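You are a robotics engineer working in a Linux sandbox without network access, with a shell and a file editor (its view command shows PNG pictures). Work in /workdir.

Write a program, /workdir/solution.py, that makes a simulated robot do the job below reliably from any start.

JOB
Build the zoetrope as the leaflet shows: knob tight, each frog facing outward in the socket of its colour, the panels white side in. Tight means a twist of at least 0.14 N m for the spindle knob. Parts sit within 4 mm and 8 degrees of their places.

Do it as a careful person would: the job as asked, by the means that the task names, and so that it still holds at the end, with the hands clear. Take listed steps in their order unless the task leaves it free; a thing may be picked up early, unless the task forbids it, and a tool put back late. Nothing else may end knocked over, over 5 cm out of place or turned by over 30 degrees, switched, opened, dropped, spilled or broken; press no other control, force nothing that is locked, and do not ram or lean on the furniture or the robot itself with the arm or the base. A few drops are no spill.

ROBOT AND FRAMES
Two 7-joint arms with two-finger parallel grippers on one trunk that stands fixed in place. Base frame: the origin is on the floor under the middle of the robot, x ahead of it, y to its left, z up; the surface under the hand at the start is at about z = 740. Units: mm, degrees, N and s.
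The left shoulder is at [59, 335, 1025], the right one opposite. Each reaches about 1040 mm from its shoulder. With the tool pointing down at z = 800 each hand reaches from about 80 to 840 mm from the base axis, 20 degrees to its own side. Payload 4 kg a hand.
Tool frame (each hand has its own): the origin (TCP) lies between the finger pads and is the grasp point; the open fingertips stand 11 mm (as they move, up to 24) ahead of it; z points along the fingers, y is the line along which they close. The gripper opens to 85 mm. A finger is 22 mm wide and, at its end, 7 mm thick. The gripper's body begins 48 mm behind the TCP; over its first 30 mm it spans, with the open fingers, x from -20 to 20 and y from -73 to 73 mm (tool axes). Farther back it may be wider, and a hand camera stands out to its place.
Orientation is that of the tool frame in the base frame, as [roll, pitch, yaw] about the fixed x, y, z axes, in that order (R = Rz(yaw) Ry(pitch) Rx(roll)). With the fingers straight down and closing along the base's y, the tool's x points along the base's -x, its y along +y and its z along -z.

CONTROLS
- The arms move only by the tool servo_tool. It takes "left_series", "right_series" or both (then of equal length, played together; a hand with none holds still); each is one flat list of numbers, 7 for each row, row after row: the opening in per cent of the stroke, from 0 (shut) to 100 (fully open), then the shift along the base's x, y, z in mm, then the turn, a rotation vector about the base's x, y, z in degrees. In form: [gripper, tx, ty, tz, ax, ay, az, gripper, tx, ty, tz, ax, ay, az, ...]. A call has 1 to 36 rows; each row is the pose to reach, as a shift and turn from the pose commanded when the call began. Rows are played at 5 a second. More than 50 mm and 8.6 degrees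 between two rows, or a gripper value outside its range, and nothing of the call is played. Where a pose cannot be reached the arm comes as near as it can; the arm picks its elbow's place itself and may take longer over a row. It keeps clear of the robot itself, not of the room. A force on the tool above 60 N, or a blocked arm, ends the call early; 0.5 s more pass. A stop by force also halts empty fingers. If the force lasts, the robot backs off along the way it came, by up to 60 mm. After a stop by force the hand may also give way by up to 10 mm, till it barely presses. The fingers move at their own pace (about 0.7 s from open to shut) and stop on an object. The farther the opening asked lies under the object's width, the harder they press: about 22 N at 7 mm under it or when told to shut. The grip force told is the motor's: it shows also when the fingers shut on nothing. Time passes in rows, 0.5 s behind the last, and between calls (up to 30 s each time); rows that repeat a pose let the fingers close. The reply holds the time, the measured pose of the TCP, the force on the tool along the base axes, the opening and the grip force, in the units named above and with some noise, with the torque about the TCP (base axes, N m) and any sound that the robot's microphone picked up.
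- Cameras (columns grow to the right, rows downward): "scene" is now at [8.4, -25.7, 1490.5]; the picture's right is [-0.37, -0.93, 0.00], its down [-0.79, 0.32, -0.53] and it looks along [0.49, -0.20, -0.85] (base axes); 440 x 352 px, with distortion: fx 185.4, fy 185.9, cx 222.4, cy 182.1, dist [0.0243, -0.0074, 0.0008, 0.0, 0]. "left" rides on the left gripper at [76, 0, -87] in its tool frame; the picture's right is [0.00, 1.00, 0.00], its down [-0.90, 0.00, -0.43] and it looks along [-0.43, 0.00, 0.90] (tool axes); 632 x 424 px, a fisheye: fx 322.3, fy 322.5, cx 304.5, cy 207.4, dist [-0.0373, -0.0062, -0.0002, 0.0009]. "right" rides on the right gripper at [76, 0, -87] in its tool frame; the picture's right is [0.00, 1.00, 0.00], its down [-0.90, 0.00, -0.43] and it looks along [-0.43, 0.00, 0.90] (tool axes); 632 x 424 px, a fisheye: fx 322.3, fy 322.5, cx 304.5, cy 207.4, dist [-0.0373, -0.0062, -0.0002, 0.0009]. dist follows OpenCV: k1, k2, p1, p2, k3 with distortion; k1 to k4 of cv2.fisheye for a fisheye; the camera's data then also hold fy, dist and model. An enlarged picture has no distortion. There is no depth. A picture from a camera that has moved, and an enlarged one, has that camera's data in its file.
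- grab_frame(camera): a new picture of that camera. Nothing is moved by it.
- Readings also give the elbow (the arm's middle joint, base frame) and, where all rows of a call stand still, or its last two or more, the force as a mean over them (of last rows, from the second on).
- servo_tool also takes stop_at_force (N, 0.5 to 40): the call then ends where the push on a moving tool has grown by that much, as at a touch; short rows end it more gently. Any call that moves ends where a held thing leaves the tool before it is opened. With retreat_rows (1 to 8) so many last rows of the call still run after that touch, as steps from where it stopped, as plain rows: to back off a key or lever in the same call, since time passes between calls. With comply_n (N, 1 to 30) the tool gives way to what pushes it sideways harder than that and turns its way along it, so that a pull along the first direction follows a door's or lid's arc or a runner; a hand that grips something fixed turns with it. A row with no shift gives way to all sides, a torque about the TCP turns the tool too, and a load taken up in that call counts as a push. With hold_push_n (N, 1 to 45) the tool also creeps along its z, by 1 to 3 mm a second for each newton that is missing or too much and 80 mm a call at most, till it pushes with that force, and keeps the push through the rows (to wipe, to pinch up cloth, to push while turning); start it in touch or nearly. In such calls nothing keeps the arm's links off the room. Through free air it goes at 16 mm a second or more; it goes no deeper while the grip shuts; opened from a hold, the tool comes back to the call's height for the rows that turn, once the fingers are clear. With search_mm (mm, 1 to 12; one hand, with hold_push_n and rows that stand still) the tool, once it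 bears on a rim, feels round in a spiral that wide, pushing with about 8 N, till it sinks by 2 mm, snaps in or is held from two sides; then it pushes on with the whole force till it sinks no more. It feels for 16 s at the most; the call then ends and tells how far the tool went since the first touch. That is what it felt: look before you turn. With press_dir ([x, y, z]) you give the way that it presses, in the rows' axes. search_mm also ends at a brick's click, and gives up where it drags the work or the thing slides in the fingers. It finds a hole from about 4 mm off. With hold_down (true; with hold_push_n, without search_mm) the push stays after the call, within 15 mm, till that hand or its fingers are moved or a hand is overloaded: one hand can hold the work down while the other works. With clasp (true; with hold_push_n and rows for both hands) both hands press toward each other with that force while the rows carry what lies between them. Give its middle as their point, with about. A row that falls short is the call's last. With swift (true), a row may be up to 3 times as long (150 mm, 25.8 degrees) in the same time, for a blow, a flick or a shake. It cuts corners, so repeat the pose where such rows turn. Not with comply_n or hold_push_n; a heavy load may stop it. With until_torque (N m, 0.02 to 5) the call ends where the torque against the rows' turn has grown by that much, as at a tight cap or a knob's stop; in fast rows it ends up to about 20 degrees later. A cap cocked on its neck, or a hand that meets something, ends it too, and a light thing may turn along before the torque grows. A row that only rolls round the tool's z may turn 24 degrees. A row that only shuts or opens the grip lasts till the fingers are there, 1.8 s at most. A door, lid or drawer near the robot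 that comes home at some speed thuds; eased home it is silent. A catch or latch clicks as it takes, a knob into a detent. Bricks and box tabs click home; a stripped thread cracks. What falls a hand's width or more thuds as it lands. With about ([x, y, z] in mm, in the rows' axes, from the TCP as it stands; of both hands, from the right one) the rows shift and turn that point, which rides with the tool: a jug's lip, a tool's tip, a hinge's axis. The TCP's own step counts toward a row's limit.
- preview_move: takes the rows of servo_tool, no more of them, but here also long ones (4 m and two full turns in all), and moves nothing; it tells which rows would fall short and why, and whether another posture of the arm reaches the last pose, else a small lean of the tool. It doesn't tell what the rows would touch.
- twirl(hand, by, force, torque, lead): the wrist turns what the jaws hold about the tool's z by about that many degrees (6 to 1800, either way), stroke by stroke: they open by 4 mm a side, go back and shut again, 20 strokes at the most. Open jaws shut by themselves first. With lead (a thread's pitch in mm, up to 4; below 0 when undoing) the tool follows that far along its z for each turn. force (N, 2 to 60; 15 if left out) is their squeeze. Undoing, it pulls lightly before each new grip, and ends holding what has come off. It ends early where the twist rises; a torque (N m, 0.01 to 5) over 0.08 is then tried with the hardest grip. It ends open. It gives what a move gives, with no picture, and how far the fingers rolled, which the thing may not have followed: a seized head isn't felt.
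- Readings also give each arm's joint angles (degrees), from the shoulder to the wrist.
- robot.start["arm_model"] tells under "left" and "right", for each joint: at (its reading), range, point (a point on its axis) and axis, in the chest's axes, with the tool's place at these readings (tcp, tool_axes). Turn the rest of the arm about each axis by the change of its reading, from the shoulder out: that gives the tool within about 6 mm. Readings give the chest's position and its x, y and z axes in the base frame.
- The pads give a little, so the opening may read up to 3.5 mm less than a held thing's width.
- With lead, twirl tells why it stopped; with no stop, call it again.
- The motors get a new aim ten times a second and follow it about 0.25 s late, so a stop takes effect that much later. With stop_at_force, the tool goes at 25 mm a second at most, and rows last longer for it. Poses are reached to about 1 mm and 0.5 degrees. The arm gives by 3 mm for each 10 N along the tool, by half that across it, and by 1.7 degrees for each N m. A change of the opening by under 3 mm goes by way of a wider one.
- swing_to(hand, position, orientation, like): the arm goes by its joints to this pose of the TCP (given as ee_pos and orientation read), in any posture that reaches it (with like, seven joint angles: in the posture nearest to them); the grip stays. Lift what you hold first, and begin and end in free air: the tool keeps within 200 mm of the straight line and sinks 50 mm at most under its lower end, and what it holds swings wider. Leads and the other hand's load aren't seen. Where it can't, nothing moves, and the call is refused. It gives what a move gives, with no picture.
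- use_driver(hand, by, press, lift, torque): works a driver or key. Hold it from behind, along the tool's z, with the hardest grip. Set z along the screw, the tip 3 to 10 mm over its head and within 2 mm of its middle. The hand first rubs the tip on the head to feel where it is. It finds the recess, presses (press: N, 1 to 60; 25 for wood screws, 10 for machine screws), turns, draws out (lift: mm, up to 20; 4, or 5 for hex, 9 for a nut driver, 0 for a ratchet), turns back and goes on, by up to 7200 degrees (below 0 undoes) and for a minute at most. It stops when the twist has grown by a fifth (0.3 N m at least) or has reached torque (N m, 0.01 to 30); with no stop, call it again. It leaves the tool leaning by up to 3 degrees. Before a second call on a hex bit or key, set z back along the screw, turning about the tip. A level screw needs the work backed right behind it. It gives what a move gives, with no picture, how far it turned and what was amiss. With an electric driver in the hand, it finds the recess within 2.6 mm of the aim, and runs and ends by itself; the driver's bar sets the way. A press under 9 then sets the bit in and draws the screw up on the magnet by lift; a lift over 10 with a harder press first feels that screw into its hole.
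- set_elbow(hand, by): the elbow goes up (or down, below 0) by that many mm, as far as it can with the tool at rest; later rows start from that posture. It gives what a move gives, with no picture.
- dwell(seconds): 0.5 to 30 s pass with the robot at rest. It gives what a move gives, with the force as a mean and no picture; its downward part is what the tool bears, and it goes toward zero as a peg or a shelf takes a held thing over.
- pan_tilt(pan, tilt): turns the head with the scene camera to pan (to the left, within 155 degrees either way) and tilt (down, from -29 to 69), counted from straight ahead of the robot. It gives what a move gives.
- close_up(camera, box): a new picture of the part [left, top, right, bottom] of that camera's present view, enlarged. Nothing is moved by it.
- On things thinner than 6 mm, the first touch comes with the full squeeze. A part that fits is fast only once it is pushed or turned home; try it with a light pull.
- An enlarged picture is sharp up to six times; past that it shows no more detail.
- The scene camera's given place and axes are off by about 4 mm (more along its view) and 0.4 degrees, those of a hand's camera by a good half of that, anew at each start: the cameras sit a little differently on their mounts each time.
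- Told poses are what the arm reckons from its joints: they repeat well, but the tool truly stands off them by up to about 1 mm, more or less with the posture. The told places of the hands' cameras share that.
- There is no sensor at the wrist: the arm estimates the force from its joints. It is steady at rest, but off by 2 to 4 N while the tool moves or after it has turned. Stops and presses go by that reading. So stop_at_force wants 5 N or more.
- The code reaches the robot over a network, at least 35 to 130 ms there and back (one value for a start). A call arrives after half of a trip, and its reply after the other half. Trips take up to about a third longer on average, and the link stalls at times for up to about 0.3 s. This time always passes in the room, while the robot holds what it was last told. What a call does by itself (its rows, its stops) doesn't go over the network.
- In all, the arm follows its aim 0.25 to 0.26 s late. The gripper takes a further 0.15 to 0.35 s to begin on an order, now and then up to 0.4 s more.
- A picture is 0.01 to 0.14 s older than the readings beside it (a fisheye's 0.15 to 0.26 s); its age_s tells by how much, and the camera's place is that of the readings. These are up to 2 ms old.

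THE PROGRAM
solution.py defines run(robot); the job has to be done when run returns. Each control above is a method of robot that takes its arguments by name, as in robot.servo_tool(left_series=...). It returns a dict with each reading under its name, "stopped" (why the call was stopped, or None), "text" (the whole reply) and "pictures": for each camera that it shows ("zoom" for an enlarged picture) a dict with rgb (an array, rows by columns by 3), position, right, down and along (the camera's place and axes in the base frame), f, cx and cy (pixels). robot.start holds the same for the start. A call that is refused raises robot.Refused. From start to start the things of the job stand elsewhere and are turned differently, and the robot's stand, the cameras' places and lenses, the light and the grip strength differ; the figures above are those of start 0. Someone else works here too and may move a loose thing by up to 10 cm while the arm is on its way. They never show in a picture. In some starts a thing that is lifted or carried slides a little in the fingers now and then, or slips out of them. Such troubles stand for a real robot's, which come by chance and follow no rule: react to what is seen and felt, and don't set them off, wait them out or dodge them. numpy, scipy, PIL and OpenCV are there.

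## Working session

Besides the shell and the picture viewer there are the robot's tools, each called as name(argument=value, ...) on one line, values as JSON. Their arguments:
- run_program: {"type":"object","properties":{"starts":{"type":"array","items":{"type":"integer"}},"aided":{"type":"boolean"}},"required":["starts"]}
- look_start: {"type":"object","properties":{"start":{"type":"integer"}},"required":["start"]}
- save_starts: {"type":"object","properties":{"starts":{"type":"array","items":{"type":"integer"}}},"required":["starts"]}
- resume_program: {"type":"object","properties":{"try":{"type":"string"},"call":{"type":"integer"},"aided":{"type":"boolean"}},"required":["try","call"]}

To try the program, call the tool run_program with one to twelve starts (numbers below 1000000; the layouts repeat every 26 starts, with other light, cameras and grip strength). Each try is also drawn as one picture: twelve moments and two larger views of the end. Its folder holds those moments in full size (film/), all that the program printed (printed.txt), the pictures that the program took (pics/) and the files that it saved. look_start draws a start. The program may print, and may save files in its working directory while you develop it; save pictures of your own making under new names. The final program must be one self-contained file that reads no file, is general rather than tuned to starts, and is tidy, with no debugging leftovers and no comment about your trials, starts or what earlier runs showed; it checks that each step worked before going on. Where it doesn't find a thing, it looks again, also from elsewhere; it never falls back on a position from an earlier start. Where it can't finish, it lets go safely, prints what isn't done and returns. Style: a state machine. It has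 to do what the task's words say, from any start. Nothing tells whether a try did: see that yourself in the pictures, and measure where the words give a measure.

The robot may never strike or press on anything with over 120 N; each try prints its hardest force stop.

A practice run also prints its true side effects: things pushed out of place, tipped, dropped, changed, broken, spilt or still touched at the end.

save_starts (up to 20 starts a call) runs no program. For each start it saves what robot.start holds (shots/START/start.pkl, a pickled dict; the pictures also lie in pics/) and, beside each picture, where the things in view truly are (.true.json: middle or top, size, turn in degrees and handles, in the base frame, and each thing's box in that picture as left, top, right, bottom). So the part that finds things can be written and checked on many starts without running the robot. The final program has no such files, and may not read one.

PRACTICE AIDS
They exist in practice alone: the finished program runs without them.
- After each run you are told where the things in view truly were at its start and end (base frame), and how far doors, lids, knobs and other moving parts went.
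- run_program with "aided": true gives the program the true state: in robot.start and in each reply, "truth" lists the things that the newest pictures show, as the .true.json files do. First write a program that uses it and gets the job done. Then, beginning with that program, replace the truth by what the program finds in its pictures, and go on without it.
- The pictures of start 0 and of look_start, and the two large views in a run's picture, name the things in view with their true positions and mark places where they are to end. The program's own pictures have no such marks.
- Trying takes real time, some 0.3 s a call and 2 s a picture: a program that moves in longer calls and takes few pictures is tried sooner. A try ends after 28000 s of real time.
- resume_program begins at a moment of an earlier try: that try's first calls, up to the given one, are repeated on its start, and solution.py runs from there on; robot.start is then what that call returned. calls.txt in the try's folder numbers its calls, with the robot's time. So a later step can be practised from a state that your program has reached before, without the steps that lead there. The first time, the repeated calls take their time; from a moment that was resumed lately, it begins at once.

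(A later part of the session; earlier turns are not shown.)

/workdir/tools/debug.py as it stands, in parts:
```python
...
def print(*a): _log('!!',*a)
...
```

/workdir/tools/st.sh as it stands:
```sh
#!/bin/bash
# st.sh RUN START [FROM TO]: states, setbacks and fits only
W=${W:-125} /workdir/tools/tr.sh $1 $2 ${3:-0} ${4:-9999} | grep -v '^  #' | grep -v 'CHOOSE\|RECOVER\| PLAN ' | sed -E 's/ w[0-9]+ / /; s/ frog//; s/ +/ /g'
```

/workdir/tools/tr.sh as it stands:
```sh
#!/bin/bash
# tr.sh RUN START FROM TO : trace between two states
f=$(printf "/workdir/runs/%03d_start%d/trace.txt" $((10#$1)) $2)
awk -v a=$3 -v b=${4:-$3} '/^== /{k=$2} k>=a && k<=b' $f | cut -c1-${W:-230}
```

View /workdir/start0/pics/000_scene.png

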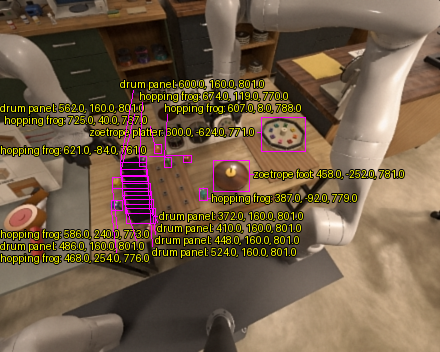

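```bash
cd /workdir/tools && ls ../runs/019_start3 ../runs/019_start3/film; ./st.sh 19 3 | head -150
```

```text
../runs/019_start3:
calls.txt
film
film.png
pics
printed.txt
rec.pkl
solution.py
trace.txt

../runs/019_start3/film:
00_0s.png
01_31s.png
02_91s.png
03_128s.png
04_270s.png
05_399s.png
06_496s.png
07_623s.png
08_785s.png
09_1027s.png
10_1272s.png
11_1506s.png
== 0 PREPARE right t0 
 mount_error m0.99 [-1.7 2.5 -2.4] y-0.2 t0.3
 mount_error m0.93 [-1.6 2.6 -2.6] y-0.2 t0.3
 mount_error m0.96 [0.9 -0.4 3.0] y0.1 t0.2
 mount_error m1.00 [0.9 0.4 2.7] y0.2 t0.1
== 1 SURVEY right t21.1 
 find_fixture m1.00 [752.8 -152.0 740.0] y4.4 t0.0
 find_fixture m0.80 [573.9 -168.4 740.0] y0.0 t0.0
 find_fixture m0.51 [550.7 255.1 740.0] y-0.0 t0.0
 find_fixture m0.36 [578.0 -165.6 740.0] y0.0 t0.0
 find_fixture m0.67 [557.1 -445.4 740.0] y2.7 t0.0
== 3 LOCATE platter right t61.1 [635.8 -553.7 740.0] y171.0 t0.0 m0.00 
== 5 PICK platter right t82.7 [628.9 -550.9 750.5] y170.6 t0.3 m0.75 c0.0 stNone spin0.0
 refit platter m0.82 d[-0. -0. -0.1] r[-0.1 0.5 0. ] tip [ 0.1 0. -0.1]
== 6 CARRY platter right t99.5 [628.9 -550.7 750.5] y170.6 t0.2 m0.75 
 refit platter m0.76 d[-0.1 -0.2 -0.3] r[-0.2 -0.2 -0.1] tip [-0.2 -0.1 -0.3]
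 refit platter m0.77 d[ 0.1 0.2 -0.1] r[ 0. 0. -0.] tip [ 0.1 0.2 -0.1]
== 7 INSERT platter right t105.8 [577.6 -165.7 836.8] y170.6 t0.2 m0.75 c0.0 stNone spin0.0
== 8 RELEASE platter right t112.4 [577.9 -166.3 772.0] y170.6 t0.2 m0.75 
 platter [578.0 -166.2 771.0] y170.6 t0.0 d [ 0.1 0.1 -1. ] -0.0
== 10 LOCATE knob right t116.5 [411.4 -464.9 751.2] y0.0 t4.4 m0.48 
== 12 PICK knob right t121.5 [411.0 -464.6 750.6] y0.0 t0.0 m0.54 c0.0 stNone spin0.0
 refit knob m0.86 d[-0.5 0.5 -0. ] r[ 0. 0. -0.] tip [-0.5 0.5 -0. ]
== 13 CARRY knob right t140.9 [411.1 -463.9 750.6] y0.0 t0.0 m0.54 
 platter [577.9 -166.0 771.1] y170.6 t0.0 d [-0.1 0.2 0.1] -0.0
 refit knob m0.94 d[-0. 0.1 -0.1] r[ 0. 0.6 -0. ] tip [ 0.1 0.1 -0.1]
 platter [577.8 -165.8 770.8] y170.6 t0.0 d [-0.1 0.2 -0.3] 0.0
 refit knob m0.90 d[ 0.1 -0.1 -0.2] r[-0. 0.1 -0. ] tip [ 0.1 -0.1 -0.2]
== 14 INSERT knob right t148.2 [577.4 -165.8 834.9] y67.6 t0.1 m0.54 c0.0 stNone spin0.0
== 15 TIGHTEN knob right t150.2 [577.3 -165.9 819.1] y67.6 t0.1 m0.54 
 refit knob m0.92 d[ 0.3 0.4 -0.8] r[-0. 0.4 -0.5] tip [ 0.4 0.4 -0.8]
 refit knob m0.92 d[ 0.1 0.4 -0.4] r[-0.1 0.4 -0.2] tip [ 0.3 0.4 -0.4]
 refit knob m0.93 d[-0.5 0.4 -0.3] r[-0.1 0.4 -0.2] tip [-0.3 0.5 -0.3]
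 twist 0.28 grip 42.2
== 16 RELEASE knob right t384.3 [577.4 -166.2 813.2] y68.5 t0.4 m0.54 
 platter [577.6 -165.7 771.1] y170.4 t0.0 d [-0.2 0.1 0.3] -0.1
 refit knob m0.90 d[-0.1 0.6 -0.8] r[-0.1 0.2 -0.8] tip [-0. 0.6 -0.8]
== 18 LOCATE red right t386.3 [541.1 -6.5 740.0] y-93.9 t0.0 m0.89 
== 20 PICK red right t392.8 [540.5 -5.3 739.9] y-93.1 t0.0 m0.92 c15.4 st0 spin0.0
 refit red m1.01 d[-0.4 0.1 0. ] r[ 0. -0.1 0.7] tip [-0.4 0.1 0. ]
== 21 CARRY red right t417.6 [541.0 -5.2 739.8] y-93.8 t0.1 m0.92 
 platter [578.3 -165.9 770.4] y170.4 t0.0 d [ 0.7 -0.2 -0.7] -0.0
 refit red m1.02 d[ 0.8 -0.8 0.3] r[-0.2 -0.2 0.2] tip [ 0.7 -0.7 0.3]
 platter [578.2 -166.2 771.5] y170.5 t0.0 d [-0.2 -0.3 1.1] 0.0
 refit red m1.01 d[-0.6 -0. -0.3] r[ 0. -0.1 -0. ] tip [-0.6 -0.1 -0.3]
== 22 INSERT red right t427.4 [512.5 -155.5 801.1] y170.3 t0.2 m0.92 c5.9 st0 spin0.0
== 23 RELEASE red right t430.1 [513.1 -155.0 777.5] y170.8 t0.3 m0.92 
 platter [578.2 -166.0 770.7] y169.0 t0.0 d [ 0. 0.2 -0.8] -1.5
 refit red m0.87 d[-0.6 -0.3 -1. ] r[ 0.1 -0.3 -1.2] tip [-0.7 -0.3 -1. ]
== 25 LOCATE pink right t433.6 [582.7 10.6 740.0] y-87.4 t0.0 m0.91 
== 27 PICK pink right t439.1 [583.0 9.6 738.7] y-87.4 t0.0 m0.94 c0.0 st7 spin0.0
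 refit pink m1.01 d[-1.3 0. -0.1] r[-0. 0.1 -0. ] tip [-1.2 0. -0.1]
== 28 CARRY pink right t451.8 [583.1 8.4 738.8] y-87.4 t0.1 m0.94 
 platter [578.0 -166.0 771.4] y169.1 t0.0 d [-0.2 0. 0.7] 0.0
 refit pink m0.97 d[ 0.2 0.3 -0.6] r[ 0.1 0.4 -0.1] tip [ 0.5 0.2 -0.6]
 platter [578.1 -166.1 771.8] y169.0 t0.0 d [ 0.2 -0.1 0.4] -0.0
 refit pink m0.79 d[ 0.5 -0.3 -0.2] r[ 0. -0.3 -0. ] tip [ 0.3 -0.3 -0.2]
== 29 INSERT pink right t462.9 [540.5 -111.1 802.3] y124.2 t0.1 m0.94 c0.0 st7 spin0.0
== 30 RELEASE pink right t468.0 [542.2 -110.9 776.9] y124.1 t0.3 m0.94 
 platter [577.8 -166.7 770.8] y168.0 t0.0 d [-0.3 -0.6 -1. ] -1.1
 refit pink m1.03 d[-1.2 0. -1.5] r[-0. -0.4 -0.2] tip [-1.4 0. -1.5]
== 32 LOCATE purple right t471.5 [492.9 68.8 751.0] y117.4 t0.0 m0.96 
== 34 PICK purple right t478.1 [493.7 68.0 749.5] y117.3 t0.0 m0.97 c0.0 st6 spin0.0
 refit purple m1.00 d[-1.3 0. -0. ] r[-0. 0.2 -0.2] tip [-1.2 0. -0. ]
== 35 CARRY purple right t492.7 [493.1 69.1 749.5] y117.5 t0.2 m0.97 
 platter [577.5 -166.3 771.5] y168.0 t0.0 d [-0.3 0.4 0.7] 0.1
 refit purple m0.85 d[-0.1 -0.1 -0.7] r[ 0. 0.2 -0. ] tip [ 0. -0.1 -0.7]
 platter [578.1 -166.6 771.5] y168.0 t0.0 d [ 0.6 -0.3 -0. ] -0.0
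 refit purple m0.95 d[-0.2 -0.2 -0.1] r[ 0.1 -0.1 -0.3] tip [-0.2 -0.3 -0.1]
== 36 INSERT purple right t500.5 [591.3 -101.0 802.5] y78.1 t0.1 m0.97 c0.0 st6 spin0.0
== 37 RELEASE purple right t503.3 [591.8 -101.6 777.0] y78.1 t0.1 m0.97 
 platter [578.0 -166.8 770.9] y167.8 t0.0 d [-0.1 -0.2 -0.5] -0.2
 refit purple m1.04 d[-1.7 0.3 -0.9] r[-0. -0.5 0.1] tip [-2.1 0.3 -0.9]
== 39 LOCATE green right t507.2 [620.7 132.4 751.0] y-11.3 t0.0 m0.92 
== 41 PICK green right t516.7 [621.9 131.8 750.4] y-10.1 t0.0 m0.96 c4.1 st3 spin0.0
 refit green m0.95 d[-1.1 -0.1 0.1] r[-0. -0.2 0.1] tip [-1.3 -0.1 0.2]
== 42 CARRY green right t536.5 [623.2 131.5 750.6] y-10.2 t0.2 m0.96 
 platter [577.6 -166.6 771.4] y167.9 t0.0 d [-0.4 0.2 0.5] 0.0
 refit green m0.78 d[-0.6 -0.2 0.3] r[ 0. -0.2 0.1] tip [-0.7 -0.3 0.4]
 platter [577.7 -166.0 772.0] y167.8 t0.0 d [0.1 0.5 0.5] -0.1
 refit green m0.80 d[ 0.4 0.4 -0.3] r[-0.1 2.2 0. ] tip [ 2.5 0.4 -0.9]
== 43 INSERT green right t544.9 [611.8 -219.5 802.6] y-57.5 t2.3 m0.96 c0.0 st3 spin0.0
== 44 RELEASE green right t549.8 [614.0 -221.5 777.6] y-57.1 t0.2 m0.96 
 platter [577.5 -166.1 770.9] y168.1 t0.0 d [-0.2 -0.1 -1.1] 0.4
 refit green m0.98 d[-0.9 0.2 -0.2] r[-0.1 -0.3 -0. ] tip [-1.2 0.3 -0.1]
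== 46 LOCATE yellow left t553.5 [494.8 332.9 740.0] y30.2 t0.0 m0.75 
== 48 SPIN yellow left t567.1 [494.3 333.6 740.7] y30.4 t0.0 m0.91 c22.4 st2 spin-112.5
 platter [577.2 -165.9 770.9] y168.1 t0.0 d [-0.3 0.2 0.1] 0.0
 platter [577.1 -165.5 771.3] y56.0 t0.0 d [-0.1 0.4 0.4] 0.3
== 50 PICK yellow left t594.1 [494.3 333.6 740.7] y30.4 t0.0 m0.91 c16.4 st2 spin0.0
 refit yellow m0.95 d[-0.2 -1. -0. ] r[-0.1 -0.1 -0. ] tip [-0.3 -0.9 -0. ]
== 51 CARRY yellow left t612.5 [495.0 334.3 740.6] y30.4 t0.1 m0.91 
 platter [577.4 -166.5 770.3] y56.2 t0.0 d [ 0.2 -1. -1. ] 0.2
 refit yellow m1.00 d[ 0.3 -0.1 0. ] r[-0.1 0.6 -0.2] tip [0.7 0. 0.2]
 platter [576.9 -166.9 771.6] y56.0 t0.0 d [-0.4 -0.3 1.3] -0.2
 refit yellow m0.97 d[-0. 0.2 -0.1] r[-0.2 -0.2 0. ] tip [-0.2 0.3 -0.1]
== 52 INSERT yellow left t623.4 [522.0 -130.2 800.6] y146.0 t0.3 m0.91 c0.0 st2 spin0.0
== 53 RELEASE yellow left t626.0 [523.1 -130.7 778.3] y146.1 t0.1 m0.91 
 platter [577.3 -166.9 770.2] y55.8 t0.0 d [ 0.4 -0. -1.4] -0.3
 refit yellow m0.74 d[ 0.6 0. -2.1] r[-0.3 -0.2 -0.4] tip [ 0.5 0.4 -2.2]
== 55 LOCATE orange left t629.3 [737.9 326.4 740.0] y71.7 t0.0 m0.97 
== 57 PICK orange left t636.7 [736.1 325.0 741.2] y71.5 t0.0 m0.95 c6.7 st1 spin0.0
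 refit orange m0.96 d[-0.9 -0. 0.1] r[-0. -0.2 -0.1] tip [-1. -0. 0.1]
== 58 CARRY orange left t653.5 [736.4 326.0 741.1] y71.6 t0.2 m0.95 
!! carry: the left arm cannot bring the orange to its seat
== 60 CARRY orange left t656.0 [736.4 326.0 741.1] y71.6 t0.2 m0.95 
!! carry: the left arm cannot bring the orange to its seat
== 62 CARRY orange left t657.0 [736.4 326.0 741.1] y71.6 t0.2 m0.95 
!! carry: the left arm cannot bring the orange to its seat
== 64 SET_ASIDE orange left t658.0 [736.4 326.0 741.1] y71.6 t0.2 m0.95 
 refit orange m0.98 d[ 0.9 -0.1 -0.1] r[ 0. -0.6 -0. ] tip [ 0.6 -0.2 -0.1]
== 66 LOCATE orange left t670.2 [634.8 118.8 752.0] y71.7 t0.6 m0.95 
== 68 PICK orange left t674.2 [634.9 118.0 754.0] y71.7 t0.0 m0.92 c6.7 st1 spin0.0
 refit orange m0.97 d[1.3 0.4 0.2] r[-0. -0.3 0.2] tip [1.1 0.5 0.2]
== 69 CARRY orange left t687.7 [634.1 117.1 753.8] y71.5 t0.3 m0.92 
 platter [577.7 -166.6 772.1] y55.8 t0.0 d [0.4 0.3 2. ] 0.0
 refit orange m0.93 d[-0.4 -0.4 0.3] r[ 1.3 -1.9 -0.3] tip [-1.5 -1.2 0.3]
 platter [577.8 -166.3 772.3] y55.8 t0.0 d [0.1 0.4 0.1] 0.1
 refit orange m0.94 d[-0.1 0.1 0.2] r[ 0.1 -0.5 -0.1] tip [-0.4 0.1 0.2]
== 70 INSERT orange left t695.6 [565.2 -100.7 803.3] y100.6 t0.6 m0.92 c5.8 st1 spin0.0
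!! insert: the orange ended 3 mm above its seat
== 72 CARRY orange left t718.4 [565.2 -100.7 803.3] y100.6 t0.6 m0.92 
 platter [577.3 -166.5 772.2] y54.8 t0.0 d [-0.5 -0.2 -0. ] -1.1
 refit orange m0.94 d[1.1 0.4 0.2] r[-0.4 -6.3 0.6] tip [-2.8 0.6 -0.1]
 platter [577.8 -166.5 772.2] y54.8 t0.0 d [ 0.5 0. -0.1] 0.0
 refit orange m0.89 d[ 0.2 -0. 0.2] r[-0.1 -2.3 0.1] tip [-1.2 -0. -0. ]
== 73 INSERT orange left t724.5 [565.8 -99.9 803.7] y99.8 t2.6 m0.92 c2.0 st1 spin0.0
!! insert: the orange ended 4 mm above its seat
== 75 CARRY orange left t731.6 [565.8 -99.9 803.7] y99.8 t2.6 m0.92 
 platter [577.7 -166.4 772.3] y54.1 t0.0 d [-0.1 0.1 0.1] -0.7
 refit orange m0.92 d[-0.1 -0.1 0.2] r[-0.1 -1.3 0.2] tip [-0.9 -0.1 0. ]
 platter [577.8 -166.4 772.4] y54.1 t0.0 d [0.1 0.1 0.2] 0.0
 refit orange m0.88 d[-0.3 0.2 0.1] r[-0.1 1.1 0.1] tip [0.4 0.2 0.2]
== 76 INSERT orange left t737.3 [567.7 -101.8 803.2] y99.1 t1.0 m0.92 c0.5 st1 spin0.0
!! insert: the orange ended 3 mm above its seat
== 78 CARRY orange left t760.0 [567.7 -101.8 803.2] y99.1 t1.0 m0.92 
 platter [577.7 -166.8 772.3] y53.7 t0.0 d [-0.1 -0.4 -0.1] -0.4
 refit orange m0.89 d[ 0.3 -0.1 0.3] r[-0.4 -7.9 0.3] tip [-4.5 0.1 -0.9]
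 platter [577.6 -166.9 771.9] y53.6 t0.0 d [-0.1 -0.2 -0.4] -0.1
 refit orange m0.86 d[ 0.5 -0.1 0.2] r[-0.1 -0.6 0. ] tip [ 0.1 -0.1 0.1]
== 79 INSERT orange left t765.7 [567.6 -101.6 803.6] y98.4 t0.7 m0.92 c0.4 st1 spin0.0
!! insert: the orange ended 4 mm above its seat
== 81 SET_ASIDE orange left t788.4 [567.6 -101.6 803.6] y98.4 t0.7 m0.92 
 refit orange m0.87 d[-1. 0. 0.8] r[-0.4 -8.4 0.3] tip [-5.9 0.2 -1.1]
== 83 LOCATE teal left t799.2 [728.0 220.1 740.0] y32.6 t0.0 m0.78 
== 85 SPIN teal left t804.5 [727.5 219.8 740.4] y32.5 t0.0 m0.93 c20.3 st4 spin-67.5
 platter [574.3 -167.2 771.3] y55.0 t0.0 d [-3.3 -0.3 -0.6] 1.4
 platter [574.0 -166.7 770.9] y-12.7 t0.0 d [-0.3 0.5 -0.4] -0.2
== 87 PICK teal left t829.5 [727.5 219.8 740.4] y32.5 t0.0 m0.93 c14.3 st4 spin0.0
 refit teal m0.99 d[-0.6 0.6 0.1] r[-0.2 -0.2 0. ] tip [-0.8 0.8 0.1]
```

```bash
cd /workdir/tools && W=200 ./tr.sh 19 3 27 30; W=200 ./tr.sh 19 3 68 70; grep -n "servo" ../runs/019_start3/calls.txt | sed -n 60,62p | cut -c1-300; python3 - <<'P'
import pickle
D=pickle.load(open('../runs/019_start3/rec.pkl','rb'))
n=D['snaps'][29][1]
print(D['rec'][n+1][2]['text'])
P
```

```text
== 27 PICK pink frog right t439.1 w498 [583.0 9.6 738.7] y-87.4 t0.0 m0.94 c0.0 st7 spin0.0
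  #164 t442.3 servo r [582.8,9.0,836.7] [180.0,-0.1,92.6] F[1.0,0.2,-0.8] T-0.15 w42.0 q[24,54,-19,60,17,66,49]  
  #165 t444.3 servo r [582.8,8.9,837.0] [180.0,-0.1,92.6] F[1.1,0.2,-0.6] T-0.18 w44.1 q[24,54,-19,60,17,66,49]  
  #166 pic right
    refit pink frog m1.01 d[-1.3  0.  -0.1] r[-0.   0.1 -0. ] tip [-1.2  0.  -0.1]
  #167 t445.9 servo r [583.9,6.9,821.5] [180.0,-0.1,92.6] F[2.0,-0.7,-1.1] T-0.25 w44.1 q[24,55,-19,61,17,64,49]  
  #168 t448.3 servo r [583.1,7.9,786.8] [180.0,-0.1,92.6] F[-0.3,0.6,1.6] T0.19 w44.1 q[24,58,-18,63,17,60,49] {'stop_at_force': 8} 
  #169 t450.3 servo r [583.1,8.1,787.2] [180.0,-0.1,92.6] F[-0.9,0.4,1.0] T0.17 w28.3 q[24,58,-18,63,17,60,49]  
  #170 t451.8 servo r [582.6,7.5,807.8] [180.0,-0.2,92.6] F[-1.1,-0.3,-1.9] T-0.26 w28.3 q[24,56,-18,62,17,63,49] {'stop_at_force': 20} 
== 28 CARRY pink frog right t451.8 w507 [583.1 8.4 738.8] y-87.4 t0.1 m0.94 
  #172 t458.8 servo r [541.6,-111.2,898.2] [179.9,0.1,-55.9] F[-0.4,-0.3,-1.1] T-0.14 w28.3 q[33,37,15,82,-10,61,-71]  
  #173 pic right
    platter [578.0 -166.0 771.4] y169.1 t0.0 d [-0.2  0.   0.7] 0.0
  #174 pic right
    refit pink frog m0.97 d[ 0.2  0.3 -0.6] r[ 0.1  0.4 -0.1] tip [ 0.5  0.2 -0.6]
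  #175 t461.3 servo r [540.0,-110.3,849.9] [179.9,0.1,-55.9] F[-1.2,-1.4,-0.3] T0.0 w28.3 q[33,40,14,85,-11,54,-71]  
  #176 pic right
    platter [578.1 -166.1 771.8] y169.0 t0.0 d [ 0.2 -0.1  0.4] -0.0
  #177 pic right
    refit pink frog m0.79 d[ 0.5 -0.3 -0.2] r[ 0.  -0.3 -0. ] tip [ 0.3 -0.3 -0.2]
  #178 t462.9 servo r [541.3,-110.4,840.6] [179.9,0.1,-55.9] F[-1.1,-0.6,0.2] T0.04 w28.3 q[32,41,14,86,-12,53,-70]  
== 29 INSERT pink frog right t462.9 w519 [540.5 -111.1 802.3] y124.2 t0.1 m0.94 c0.0 st7 spin0.0
  #179 t465.0 servo r [541.1,-110.0,834.0] [179.9,0.1,-55.9] F[-1.1,0.4,1.4] T-0.06 w28.3 q[32,42,14,86,-12,53,-70] {'stop_at_force': 7} {'stopped': 'stopped in row 7 (right hand): the force on the to
  #180 t468.0 servo r [541.4,-110.2,824.5] [-179.8,0.0,-56.0] F[-0.1,-0.2,0.4] T-0.01 w28.3 q[32,43,14,87,-12,51,-70] {'hold_push_n': 8,'search_mm': 5} {'stopped': 'stopped in row 4 (right hand): it s
== 30 RELEASE pink frog right t468.0 w524 [542.2 -110.9 776.9] y124.1 t0.3 m0.94 
  #181 t469.7 servo r [541.4,-110.2,823.5] [-179.8,0.0,-56.0] F[0.3,-0.3,-1.1] T-0.03 w36.8 q[32,43,14,87,-12,51,-70]  
  #182 t471.5 servo r [541.0,-110.5,874.5] [-179.8,0.0,-56.0] F[-0.4,-1.2,-1.9] T-0.15 w36.8 q[33,39,15,84,-11,58,-71]  
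  #183 pic right
    platter [577.8 -166.7 770.8] y168.0 t0.0 d [-0.3 -0.6 -1. ] -1.1
  #184 pic right
    refit pink frog m1.03 d[-1.2  0.  -1.5] r[-0.  -0.4 -0.2] tip [-1.4  0.  -1.5]
== 68 PICK orange frog left t674.2 w731 [634.9 118.0 754.0] y71.7 t0.0 m0.92 c6.7 st1 spin0.0
  #307 t678.0 servo l [635.3,118.8,854.6] [-179.8,0.1,-108.3] F[-1.5,-0.5,2.0] T-0.04 w35.9 q[9,53,-24,62,20,67,75]  
  #308 t679.8 servo l [635.2,118.7,854.7] [-179.8,0.1,-108.3] F[-1.4,-0.5,2.0] T-0.05 w43.3 q[9,53,-24,62,20,67,75]  
  #309 pic left
    refit orange frog m0.97 d[1.3 0.4 0.2] r[-0.  -0.3  0.2] tip [1.1 0.5 0.2]
  #310 t681.6 servo l [634.4,117.7,838.3] [-179.8,0.1,-108.3] F[0.2,0.3,0.3] T-0.05 w43.3 q[9,54,-23,64,21,65,75]  
  #311 t684.0 servo l [635.1,117.2,803.5] [179.6,0.0,-108.7] F[-0.8,1.3,0.2] T-0.01 w43.3 q[9,56,-23,64,21,62,75] {'stop_at_force': 8} 
  #312 t686.1 servo l [635.1,117.0,804.5] [179.7,0.0,-108.7] F[-0.2,0.6,0.9] T-0.16 w26.5 q[9,56,-23,64,21,62,75]  
  #313 t687.7 servo l [635.2,117.4,824.3] [179.7,0.0,-108.7] F[-0.2,0.0,-0.9] T-0.16 w26.5 q[9,55,-23,63,21,65,75] {'stop_at_force': 20} 
== 69 CARRY orange frog left t687.7 w741 [634.1 117.1 753.8] y71.5 t0.3 m0.92 
  #315 t691.1 servo l [564.0,-102.0,899.7] [-179.7,0.1,-79.2] F[-0.6,2.2,0.9] T0.18 w26.5 q[35,58,-16,41,14,82,32]  
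  #316 pic left
    platter [577.7 -166.6 772.1] y55.8 t0.0 d [0.4 0.3 2. ] 0.0
  #317 pic left
    refit orange frog m0.93 d[-0.4 -0.4  0.3] r[ 1.3 -1.9 -0.3] tip [-1.5 -1.2  0.3]
  #318 t693.7 servo l [565.5,-100.6,854.5] [178.4,-1.8,-79.7] F[0.0,0.5,-0.7] T0.18 w26.5 q[33,59,-17,46,13,75,34]  
  #319 pic left
    platter [577.8 -166.3 772.3] y55.8 t0.0 d [0.1 0.4 0.1] 0.1
  #320 pic left
    refit orange frog m0.94 d[-0.1  0.1  0.2] r[ 0.1 -0.5 -0.1] tip [-0.4  0.1  0.2]
  #321 t695.6 servo l [565.3,-101.4,844.6] [178.7,-2.4,-79.2] F[-1.4,0.1,-0.8] T0.1 w26.5 q[33,59,-17,48,13,72,33]  
== 70 INSERT orange frog left t695.6 w753 [565.2 -100.7 803.3] y100.6 t0.6 m0.92 c5.8 st1 spin0.0
  #322 t697.6 servo l [566.0,-101.0,838.9] [178.7,-2.4,-79.2] F[0.8,0.4,0.2] T0.04 w26.5 q[33,60,-17,48,13,72,33] {'stop_at_force': 7} {'stopped': 'stopped in row 7 (left hand): the force on the tool 
  #323 t715.3 servo l [570.2,-103.9,832.9] [179.0,-2.2,-79.1] F[2.1,4.1,6.7] T-0.03 w24.4 q[33,61,-17,47,13,72,33] {'hold_push_n': 8,'search_mm': 5} {'the left tool went since the first touch': [4.1,-
!! insert: the orange frog ended 3 mm above its seat
143:143 416.0 s servo_tool
144:144 417.6 s servo_tool
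146:146 423.0 s servo_tool
time: 465.0
left_ee_pos: [269.9, 550.7, 1110.2]
left_orientation: [-179.8, -0.1, 45.1]
left_contact_force: [0.0, 4.2, 0.3]
left_torque: [-0.52, -0.18, 0.03]
left_grip_width: 85.3
left_finger_force: 0.0
left_joint angles: [-78.9, -0.5, -31.7, 95.1, 0.0, 85.2, 2.0]
left_elbow: [51.9, 324.1, 1445.9]
right_ee_pos: [541.1, -110.0, 834.0]
right_orientation: [179.9, 0.1, -55.9]
right_contact_force: [-1.1, 0.4, 1.4]
right_torque: [0.01, -0.1, -0.06]
right_grip_width: 28.3
right_finger_force: 42.0
right_joint angles: [32.8, 42.4, 14.3, 86.3, -12.2, 53.0, -70.6]
right_elbow: [302.1, -180.0, 1333.8]
right joints allow a turn about the tool's z of: [140.0, -300.0]
chest position: [-0.1, -0.0, 1024.9]
chest axes: [[1.0, 0.0, 0.0], [0.0, 1.0, 0.0], [0.0, 0.0, 1.0]]
head pan, tilt: [-12.0, 57.0]
stopped in row 7 (right hand): the force on the tool changed by as much as was asked; the commanded pose now lies on the row's line, as far along as the tool got
```

```bash
cd /workdir/tools && python3 slides.py 19 2>&1 | grep -v pink | head -30; for s in 0 3 16 20; do echo start $s; ./st.sh 19 $s | grep "CARRY panel" | head -12 | cut -c1-60; done
```

```text
0 H 45 CARRY purple frog 565.9 [ 3.   0.1 -0.4] 1 1 [29.0, 35.0, 60.0]
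0 H 60 CARRY blue frog 672.1 [ 3.5  0.2 -0.9] 0 0 [29.0, 34.0, 72.0]
0 H 183 CARRY panel 2 1222.2 [ 2.8 -0.3 -1.7] 1 1 [76.0, 4.0, 100.0]
0 H 186 CARRY panel 2 1238.6 [ 4.3  0.6 -2.1] 5 0 [76.0, 4.0, 100.0]
0 H 212 CARRY panel 5 1397.8 [ 6.5 -0.6 -2. ] 9 0 [76.0, 4.0, 100.0]
0 H 223 CARRY panel 6 1485.0 [ 6.9 -1.2 -2.2] 10 0 [76.0, 4.0, 100.0]
1 H 11 CARRY platter 151.6 [  1.3   0.6 -10.1] 1 0 [238.0, 238.0, 40.0]
20 H 6 CARRY platter 92.7 [0.5 0.3 4.9] 0 0 [238.0, 238.0, 40.0]
20 H 32 CARRY yellow frog 487.0 [-2.2  0.8  3.3] 2 1 [29.0, 32.0, 65.0]
20 H 84 CARRY red frog 815.6 [ 1.7  1.  -3.2] 2 0 [29.0, 33.0, 43.0]
20 DROP 154 CARRY panel 4 1012.5 [377.3, 27.1, 954.5] None
20 H 170 CARRY panel 6 1093.8 [-0.2  0.3  8.4] 0 0 [76.0, 4.0, 100.0]
20 H 173 CARRY panel 6 1122.9 [-2.4  0.2  7.4] 0 0 [76.0, 4.0, 100.0]
20 H 176 CARRY panel 6 1150.2 [-9.7 -0.4  5.1] 7 0 [76.0, 4.0, 100.0]
20 H 190 CARRY panel 8 1247.6 [73.4 48.5 72.1] 2 0 [76.0, 4.0, 100.0]
20 H 204 CARRY panel 1 1342.3 [ 2.9 -1.1 -2.3] 0 0 [76.0, 4.0, 100.0]
20 H 211 CARRY panel 2 1411.7 [ 0.5  0.5 13.8] 0 0 [76.0, 4.0, 100.0]
20 H 214 CARRY panel 2 1440.5 [ 0.1 -1.6 13.2] 2 0 [76.0, 4.0, 100.0]
20 H 217 CARRY panel 2 1469.3 [-1.  -0.8 13. ] 0 0 [76.0, 4.0, 100.0]
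20 H 220 SET_ASIDE panel 2 1500.6 [-4.5  0.1 12.7] 1 1 [76.0, 4.0, 100.0]
3 H 35 CARRY purple frog 498.6 [ 2.7 -0.7 -1.4] 1 0 [29.0, 35.0, 60.0]
3 H 69 CARRY orange frog 691.1 [-2.1 -1.2  2.5] 3 0 [29.0, 32.0, 53.0]
3 H 72 CARRY orange frog 719.8 [-2.1  0.2  4.5] 5 0 [29.0, 32.0, 53.0]
3 H 75 CARRY orange frog 733.0 [-1.9 -0.6  3.5] 4 0 [29.0, 32.0, 53.0]
3 H 78 CARRY orange frog 761.1 [-2.9 -0.4  4.3] 7 0 [29.0, 32.0, 53.0]
3 H 81 SET_ASIDE orange frog 792.2 [-4.4  0.5  3.4] 8 1 [29.0, 32.0, 53.0]
3 H 88 CARRY teal frog 854.4 [ 2.5 -2.2  1.7] 6 0 [29.0, 33.0, 79.0]
3 H 217 CARRY panel 8 1417.0 [ 54.4 -51.4  88.7] 0 0 [76.0, 4.0, 100.0]
start 0
== 176 CARRY panel 1 right t1135.5 [372.8 157.9 750.2] y-0.7
== 183 CARRY panel 2 right t1210.8 [410.8 157.6 749.5] y-0.5
== 186 CARRY panel 2 right t1236.3 [385.9 -356.5 806.6] y54.
== 193 CARRY panel 3 right t1283.1 [448.7 160.3 750.2] y-0.0
== 200 CARRY panel 4 right t1318.7 [486.6 159.8 751.0] y-0.2
== 207 CARRY panel 5 left t1362.1 [525.3 161.0 750.8] y-0.1 
== 209 CARRY panel 5 left t1368.5 [525.3 161.0 750.8] y-0.1 
== 212 CARRY panel 5 left t1396.4 [447.0 -128.3 808.6] y-85.
== 220 CARRY panel 6 left t1451.2 [562.8 161.2 750.5] y-0.5 
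== 223 CARRY panel 6 left t1483.4 [434.4 -126.9 807.1] y-78.
start 3
== 164 CARRY panel 1 left t1110.7 [422.8 258.9 752.7] y0.1 t
== 171 CARRY panel 2 left t1146.0 [460.9 260.9 750.8] y0.1 t
== 178 CARRY panel 3 left t1177.4 [498.9 259.2 752.5] y0.1 t
== 185 CARRY panel 4 left t1229.1 [536.7 260.3 751.6] y0.2 t
== 192 CARRY panel 5 left t1265.2 [574.6 259.9 751.2] y-0.2 
== 203 CARRY panel 6 left t1341.4 [612.2 260.6 750.8] y0.1 t
== 210 CARRY panel 7 left t1375.6 [651.0 259.1 752.5] y0.1 t
== 217 CARRY panel 8 left t1410.8 [689.2 260.0 752.0] y-0.0 
start 16
start 20
== 154 CARRY panel 4 left t1008.7 [364.3 299.2 751.2] y0.8 t
== 160 CARRY panel 5 left t1030.5 [403.5 300.0 750.1] y1.0 t
== 163 CARRY panel 5 left t1060.9 [379.7 6.1 807.1] y-67.4 t
== 170 CARRY panel 6 left t1089.6 [441.7 299.4 752.2] y0.7 t
== 173 CARRY panel 6 left t1120.6 [313.5 -58.5 807.8] y-23.5
== 176 CARRY panel 6 left t1148.8 [316.5 -53.0 808.6] y-27.7
== 183 CARRY panel 7 left t1201.8 [480.2 300.6 752.0] y0.9 t
== 190 CARRY panel 8 left t1241.6 [517.3 299.6 749.8] y0.7 t
== 197 CARRY panel 3 left t1293.8 [326.5 298.1 751.2] y0.9 t
== 204 CARRY panel 1 right t1336.2 [250.9 294.3 748.3] y1.0 
== 211 CARRY panel 2 right t1401.3 [288.8 298.3 751.6] y1.0 
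== 214 CARRY panel 2 right t1438.3 [539.4 -170.9 808.4] y150
```

```bash
cd /workdir/tools && python3 replay.py 19 20 210 211 | cut -c1-150
```

```text
    refit panel 2 m0.79 d[ 0.4  1.1 -0. ] r[-0.  0.  0.] tip [ 0.4  1.1 -0. ]
210 PICK -> State.CARRY [288.8 298.3 751.6] y1.0 t0.2
    refit panel 2 m0.76 d[1.  0.3 0.1] r[ 0.  -1.1  0.1] tip [-0.7  0.3  0.1]
    refit panel 2 m0.93 d[-1.4 -0.1  0.1] r[ 0.1  0.2 -0.2] tip [-1.  -0.3  0.1]
211 CARRY -> State.INSERT [539.4 -170.9 808.4] y150.9 t0.3
```

View /workdir/pics/a.png

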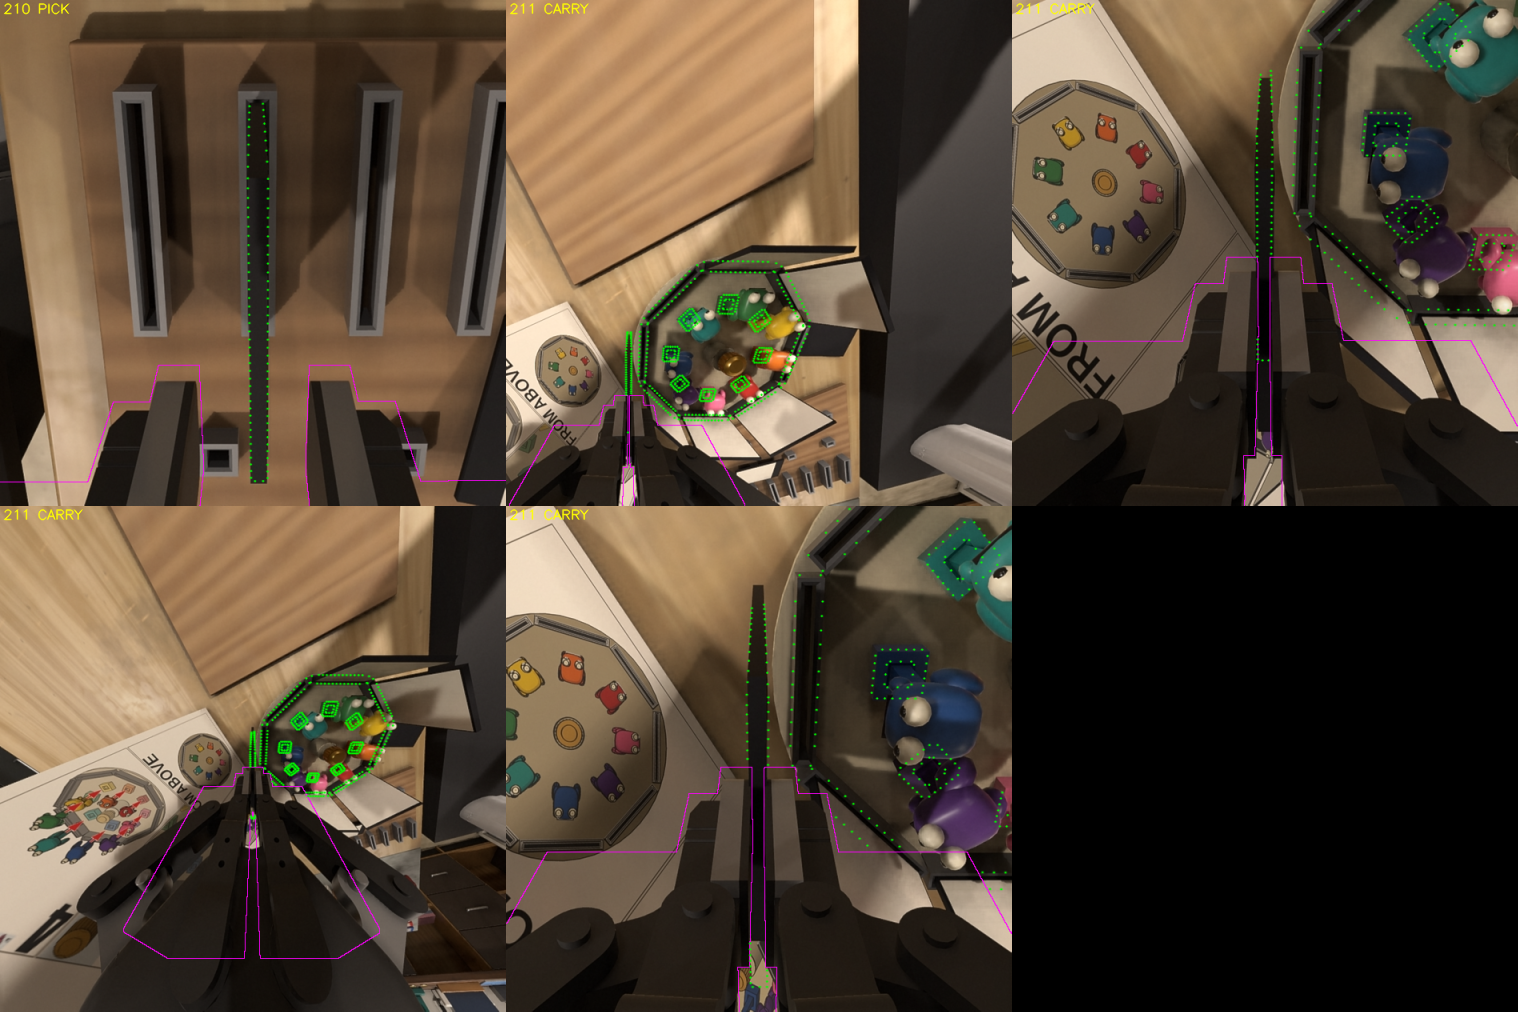

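```bash
cd /workdir/tools && grep -h " TIGHTEN" ../runs/01[69]_*/trace.txt | cut -c1-100; W=170 ./tr.sh 19 3 14 15 | head -12; grep -h "RELEASE panel" ../runs/019_*/trace.txt | awk '{print $11}' | tr '\n' ' '; echo; grep -h "RELEASE .* frog" ../runs/019_*/trace.txt | awk '{print $11}' | tr '\n' ' '
```

```text
== 15 TIGHTEN knob right t146.2 w152 [405.5 -209.2 819.2] y69.1 t0.0 m0.76 
== 15 TIGHTEN knob right t133.5 w145 [405.6 -211.2 818.5] y0.1 t0.2 m0.65 
== 21 TIGHTEN knob right t221.2 w222 [406.1 -209.9 817.2] y-0.0 t0.0 m0.75 
== 18 TIGHTEN knob right t146.5 w233 [457.8 -252.7 819.5] y60.8 t0.4 m0.71 
== 19 TIGHTEN knob left t154.2 w234 [428.6 -109.9 818.6] y40.0 t0.3 m0.68 
== 15 TIGHTEN knob right t150.2 w206 [577.3 -165.9 819.1] y67.6 t0.1 m0.54 
== 14 INSERT knob right t148.2 w204 [577.4 -165.8 834.9] y67.6 t0.1 m0.54 c0.0 stNone spin0.0
  #77 t150.2 servo r [577.3,-165.4,853.7] [179.9,0.6,-72.4] F[0.2,0.9,0.7] T0.02 w27.9 q[13,42,-6,81,4,56,-93] {'stop_at_force': 7} {'stopped': 'stopped in row 7 (right h
== 15 TIGHTEN knob right t150.2 w206 [577.3 -165.9 819.1] y67.6 t0.1 m0.54 
  #78 t209.3 twirl r [577.3,-166.5,851.4] [-178.8,1.1,-72.9] F[-0.8,0.5,-0.6] T0.02 w41.6 q[25,41,15,83,-13,55,-79] {'by': 720,'lead': 1.25,'torque': 0.196} {'fingers rol
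  #79 t210.3 servo r [577.8,-165.7,846.3] [-180.0,0.1,-72.9] F[-0.5,1.2,-0.2] T0.01 w41.6 q[26,43,15,82,-13,56,-80]  
  #80 pic right
    refit knob m0.92 d[ 0.3  0.4 -0.8] r[-0.   0.4 -0.5] tip [ 0.4  0.4 -0.8]
  #81 t270.4 twirl r [577.9,-165.5,844.4] [179.3,-0.2,-72.7] F[-1.2,0.0,0.0] T0.06 w41.6 q[27,43,18,81,-14,57,-79] {'by': 720,'lead': 1.25,'torque': 0.196} {'fingers roll
  #82 t271.4 servo r [577.6,-166.0,847.0] [-179.9,0.3,-72.6] F[-0.9,0.2,-0.1] T-0.02 w41.6 q[27,43,17,82,-14,56,-78]  
  #83 pic right
    refit knob m0.92 d[ 0.1  0.4 -0.4] r[-0.1  0.4 -0.2] tip [ 0.3  0.4 -0.4]
  #84 t339.8 twirl r [577.6,-166.2,846.7] [-179.6,0.7,-10.3] F[-1.3,-1.2,-0.9] T-0.03 w42.0 q[18,42,2,81,-2,56,-25] {'by': 720,'lead': 1.25,'torque': 0.196} {'stopped': '
775.0] 780.2] 775.9] 776.7] 775.6] 779.5] 777.6] 774.9] 777.5] 774.6] 778.6] 776.9] 778.9] 777.6] 778.0] 777.5] 778.6] 778.5] 
777.1] 777.9] 776.9] 777.0] 777.1] 777.1] 776.1] 777.8] 778.2] 779.3] 776.6] 778.1] 778.2] 778.8] 777.3] 776.7] 777.5] 776.9] 777.0] 777.6] 778.3] 779.0] 778.1] 
```

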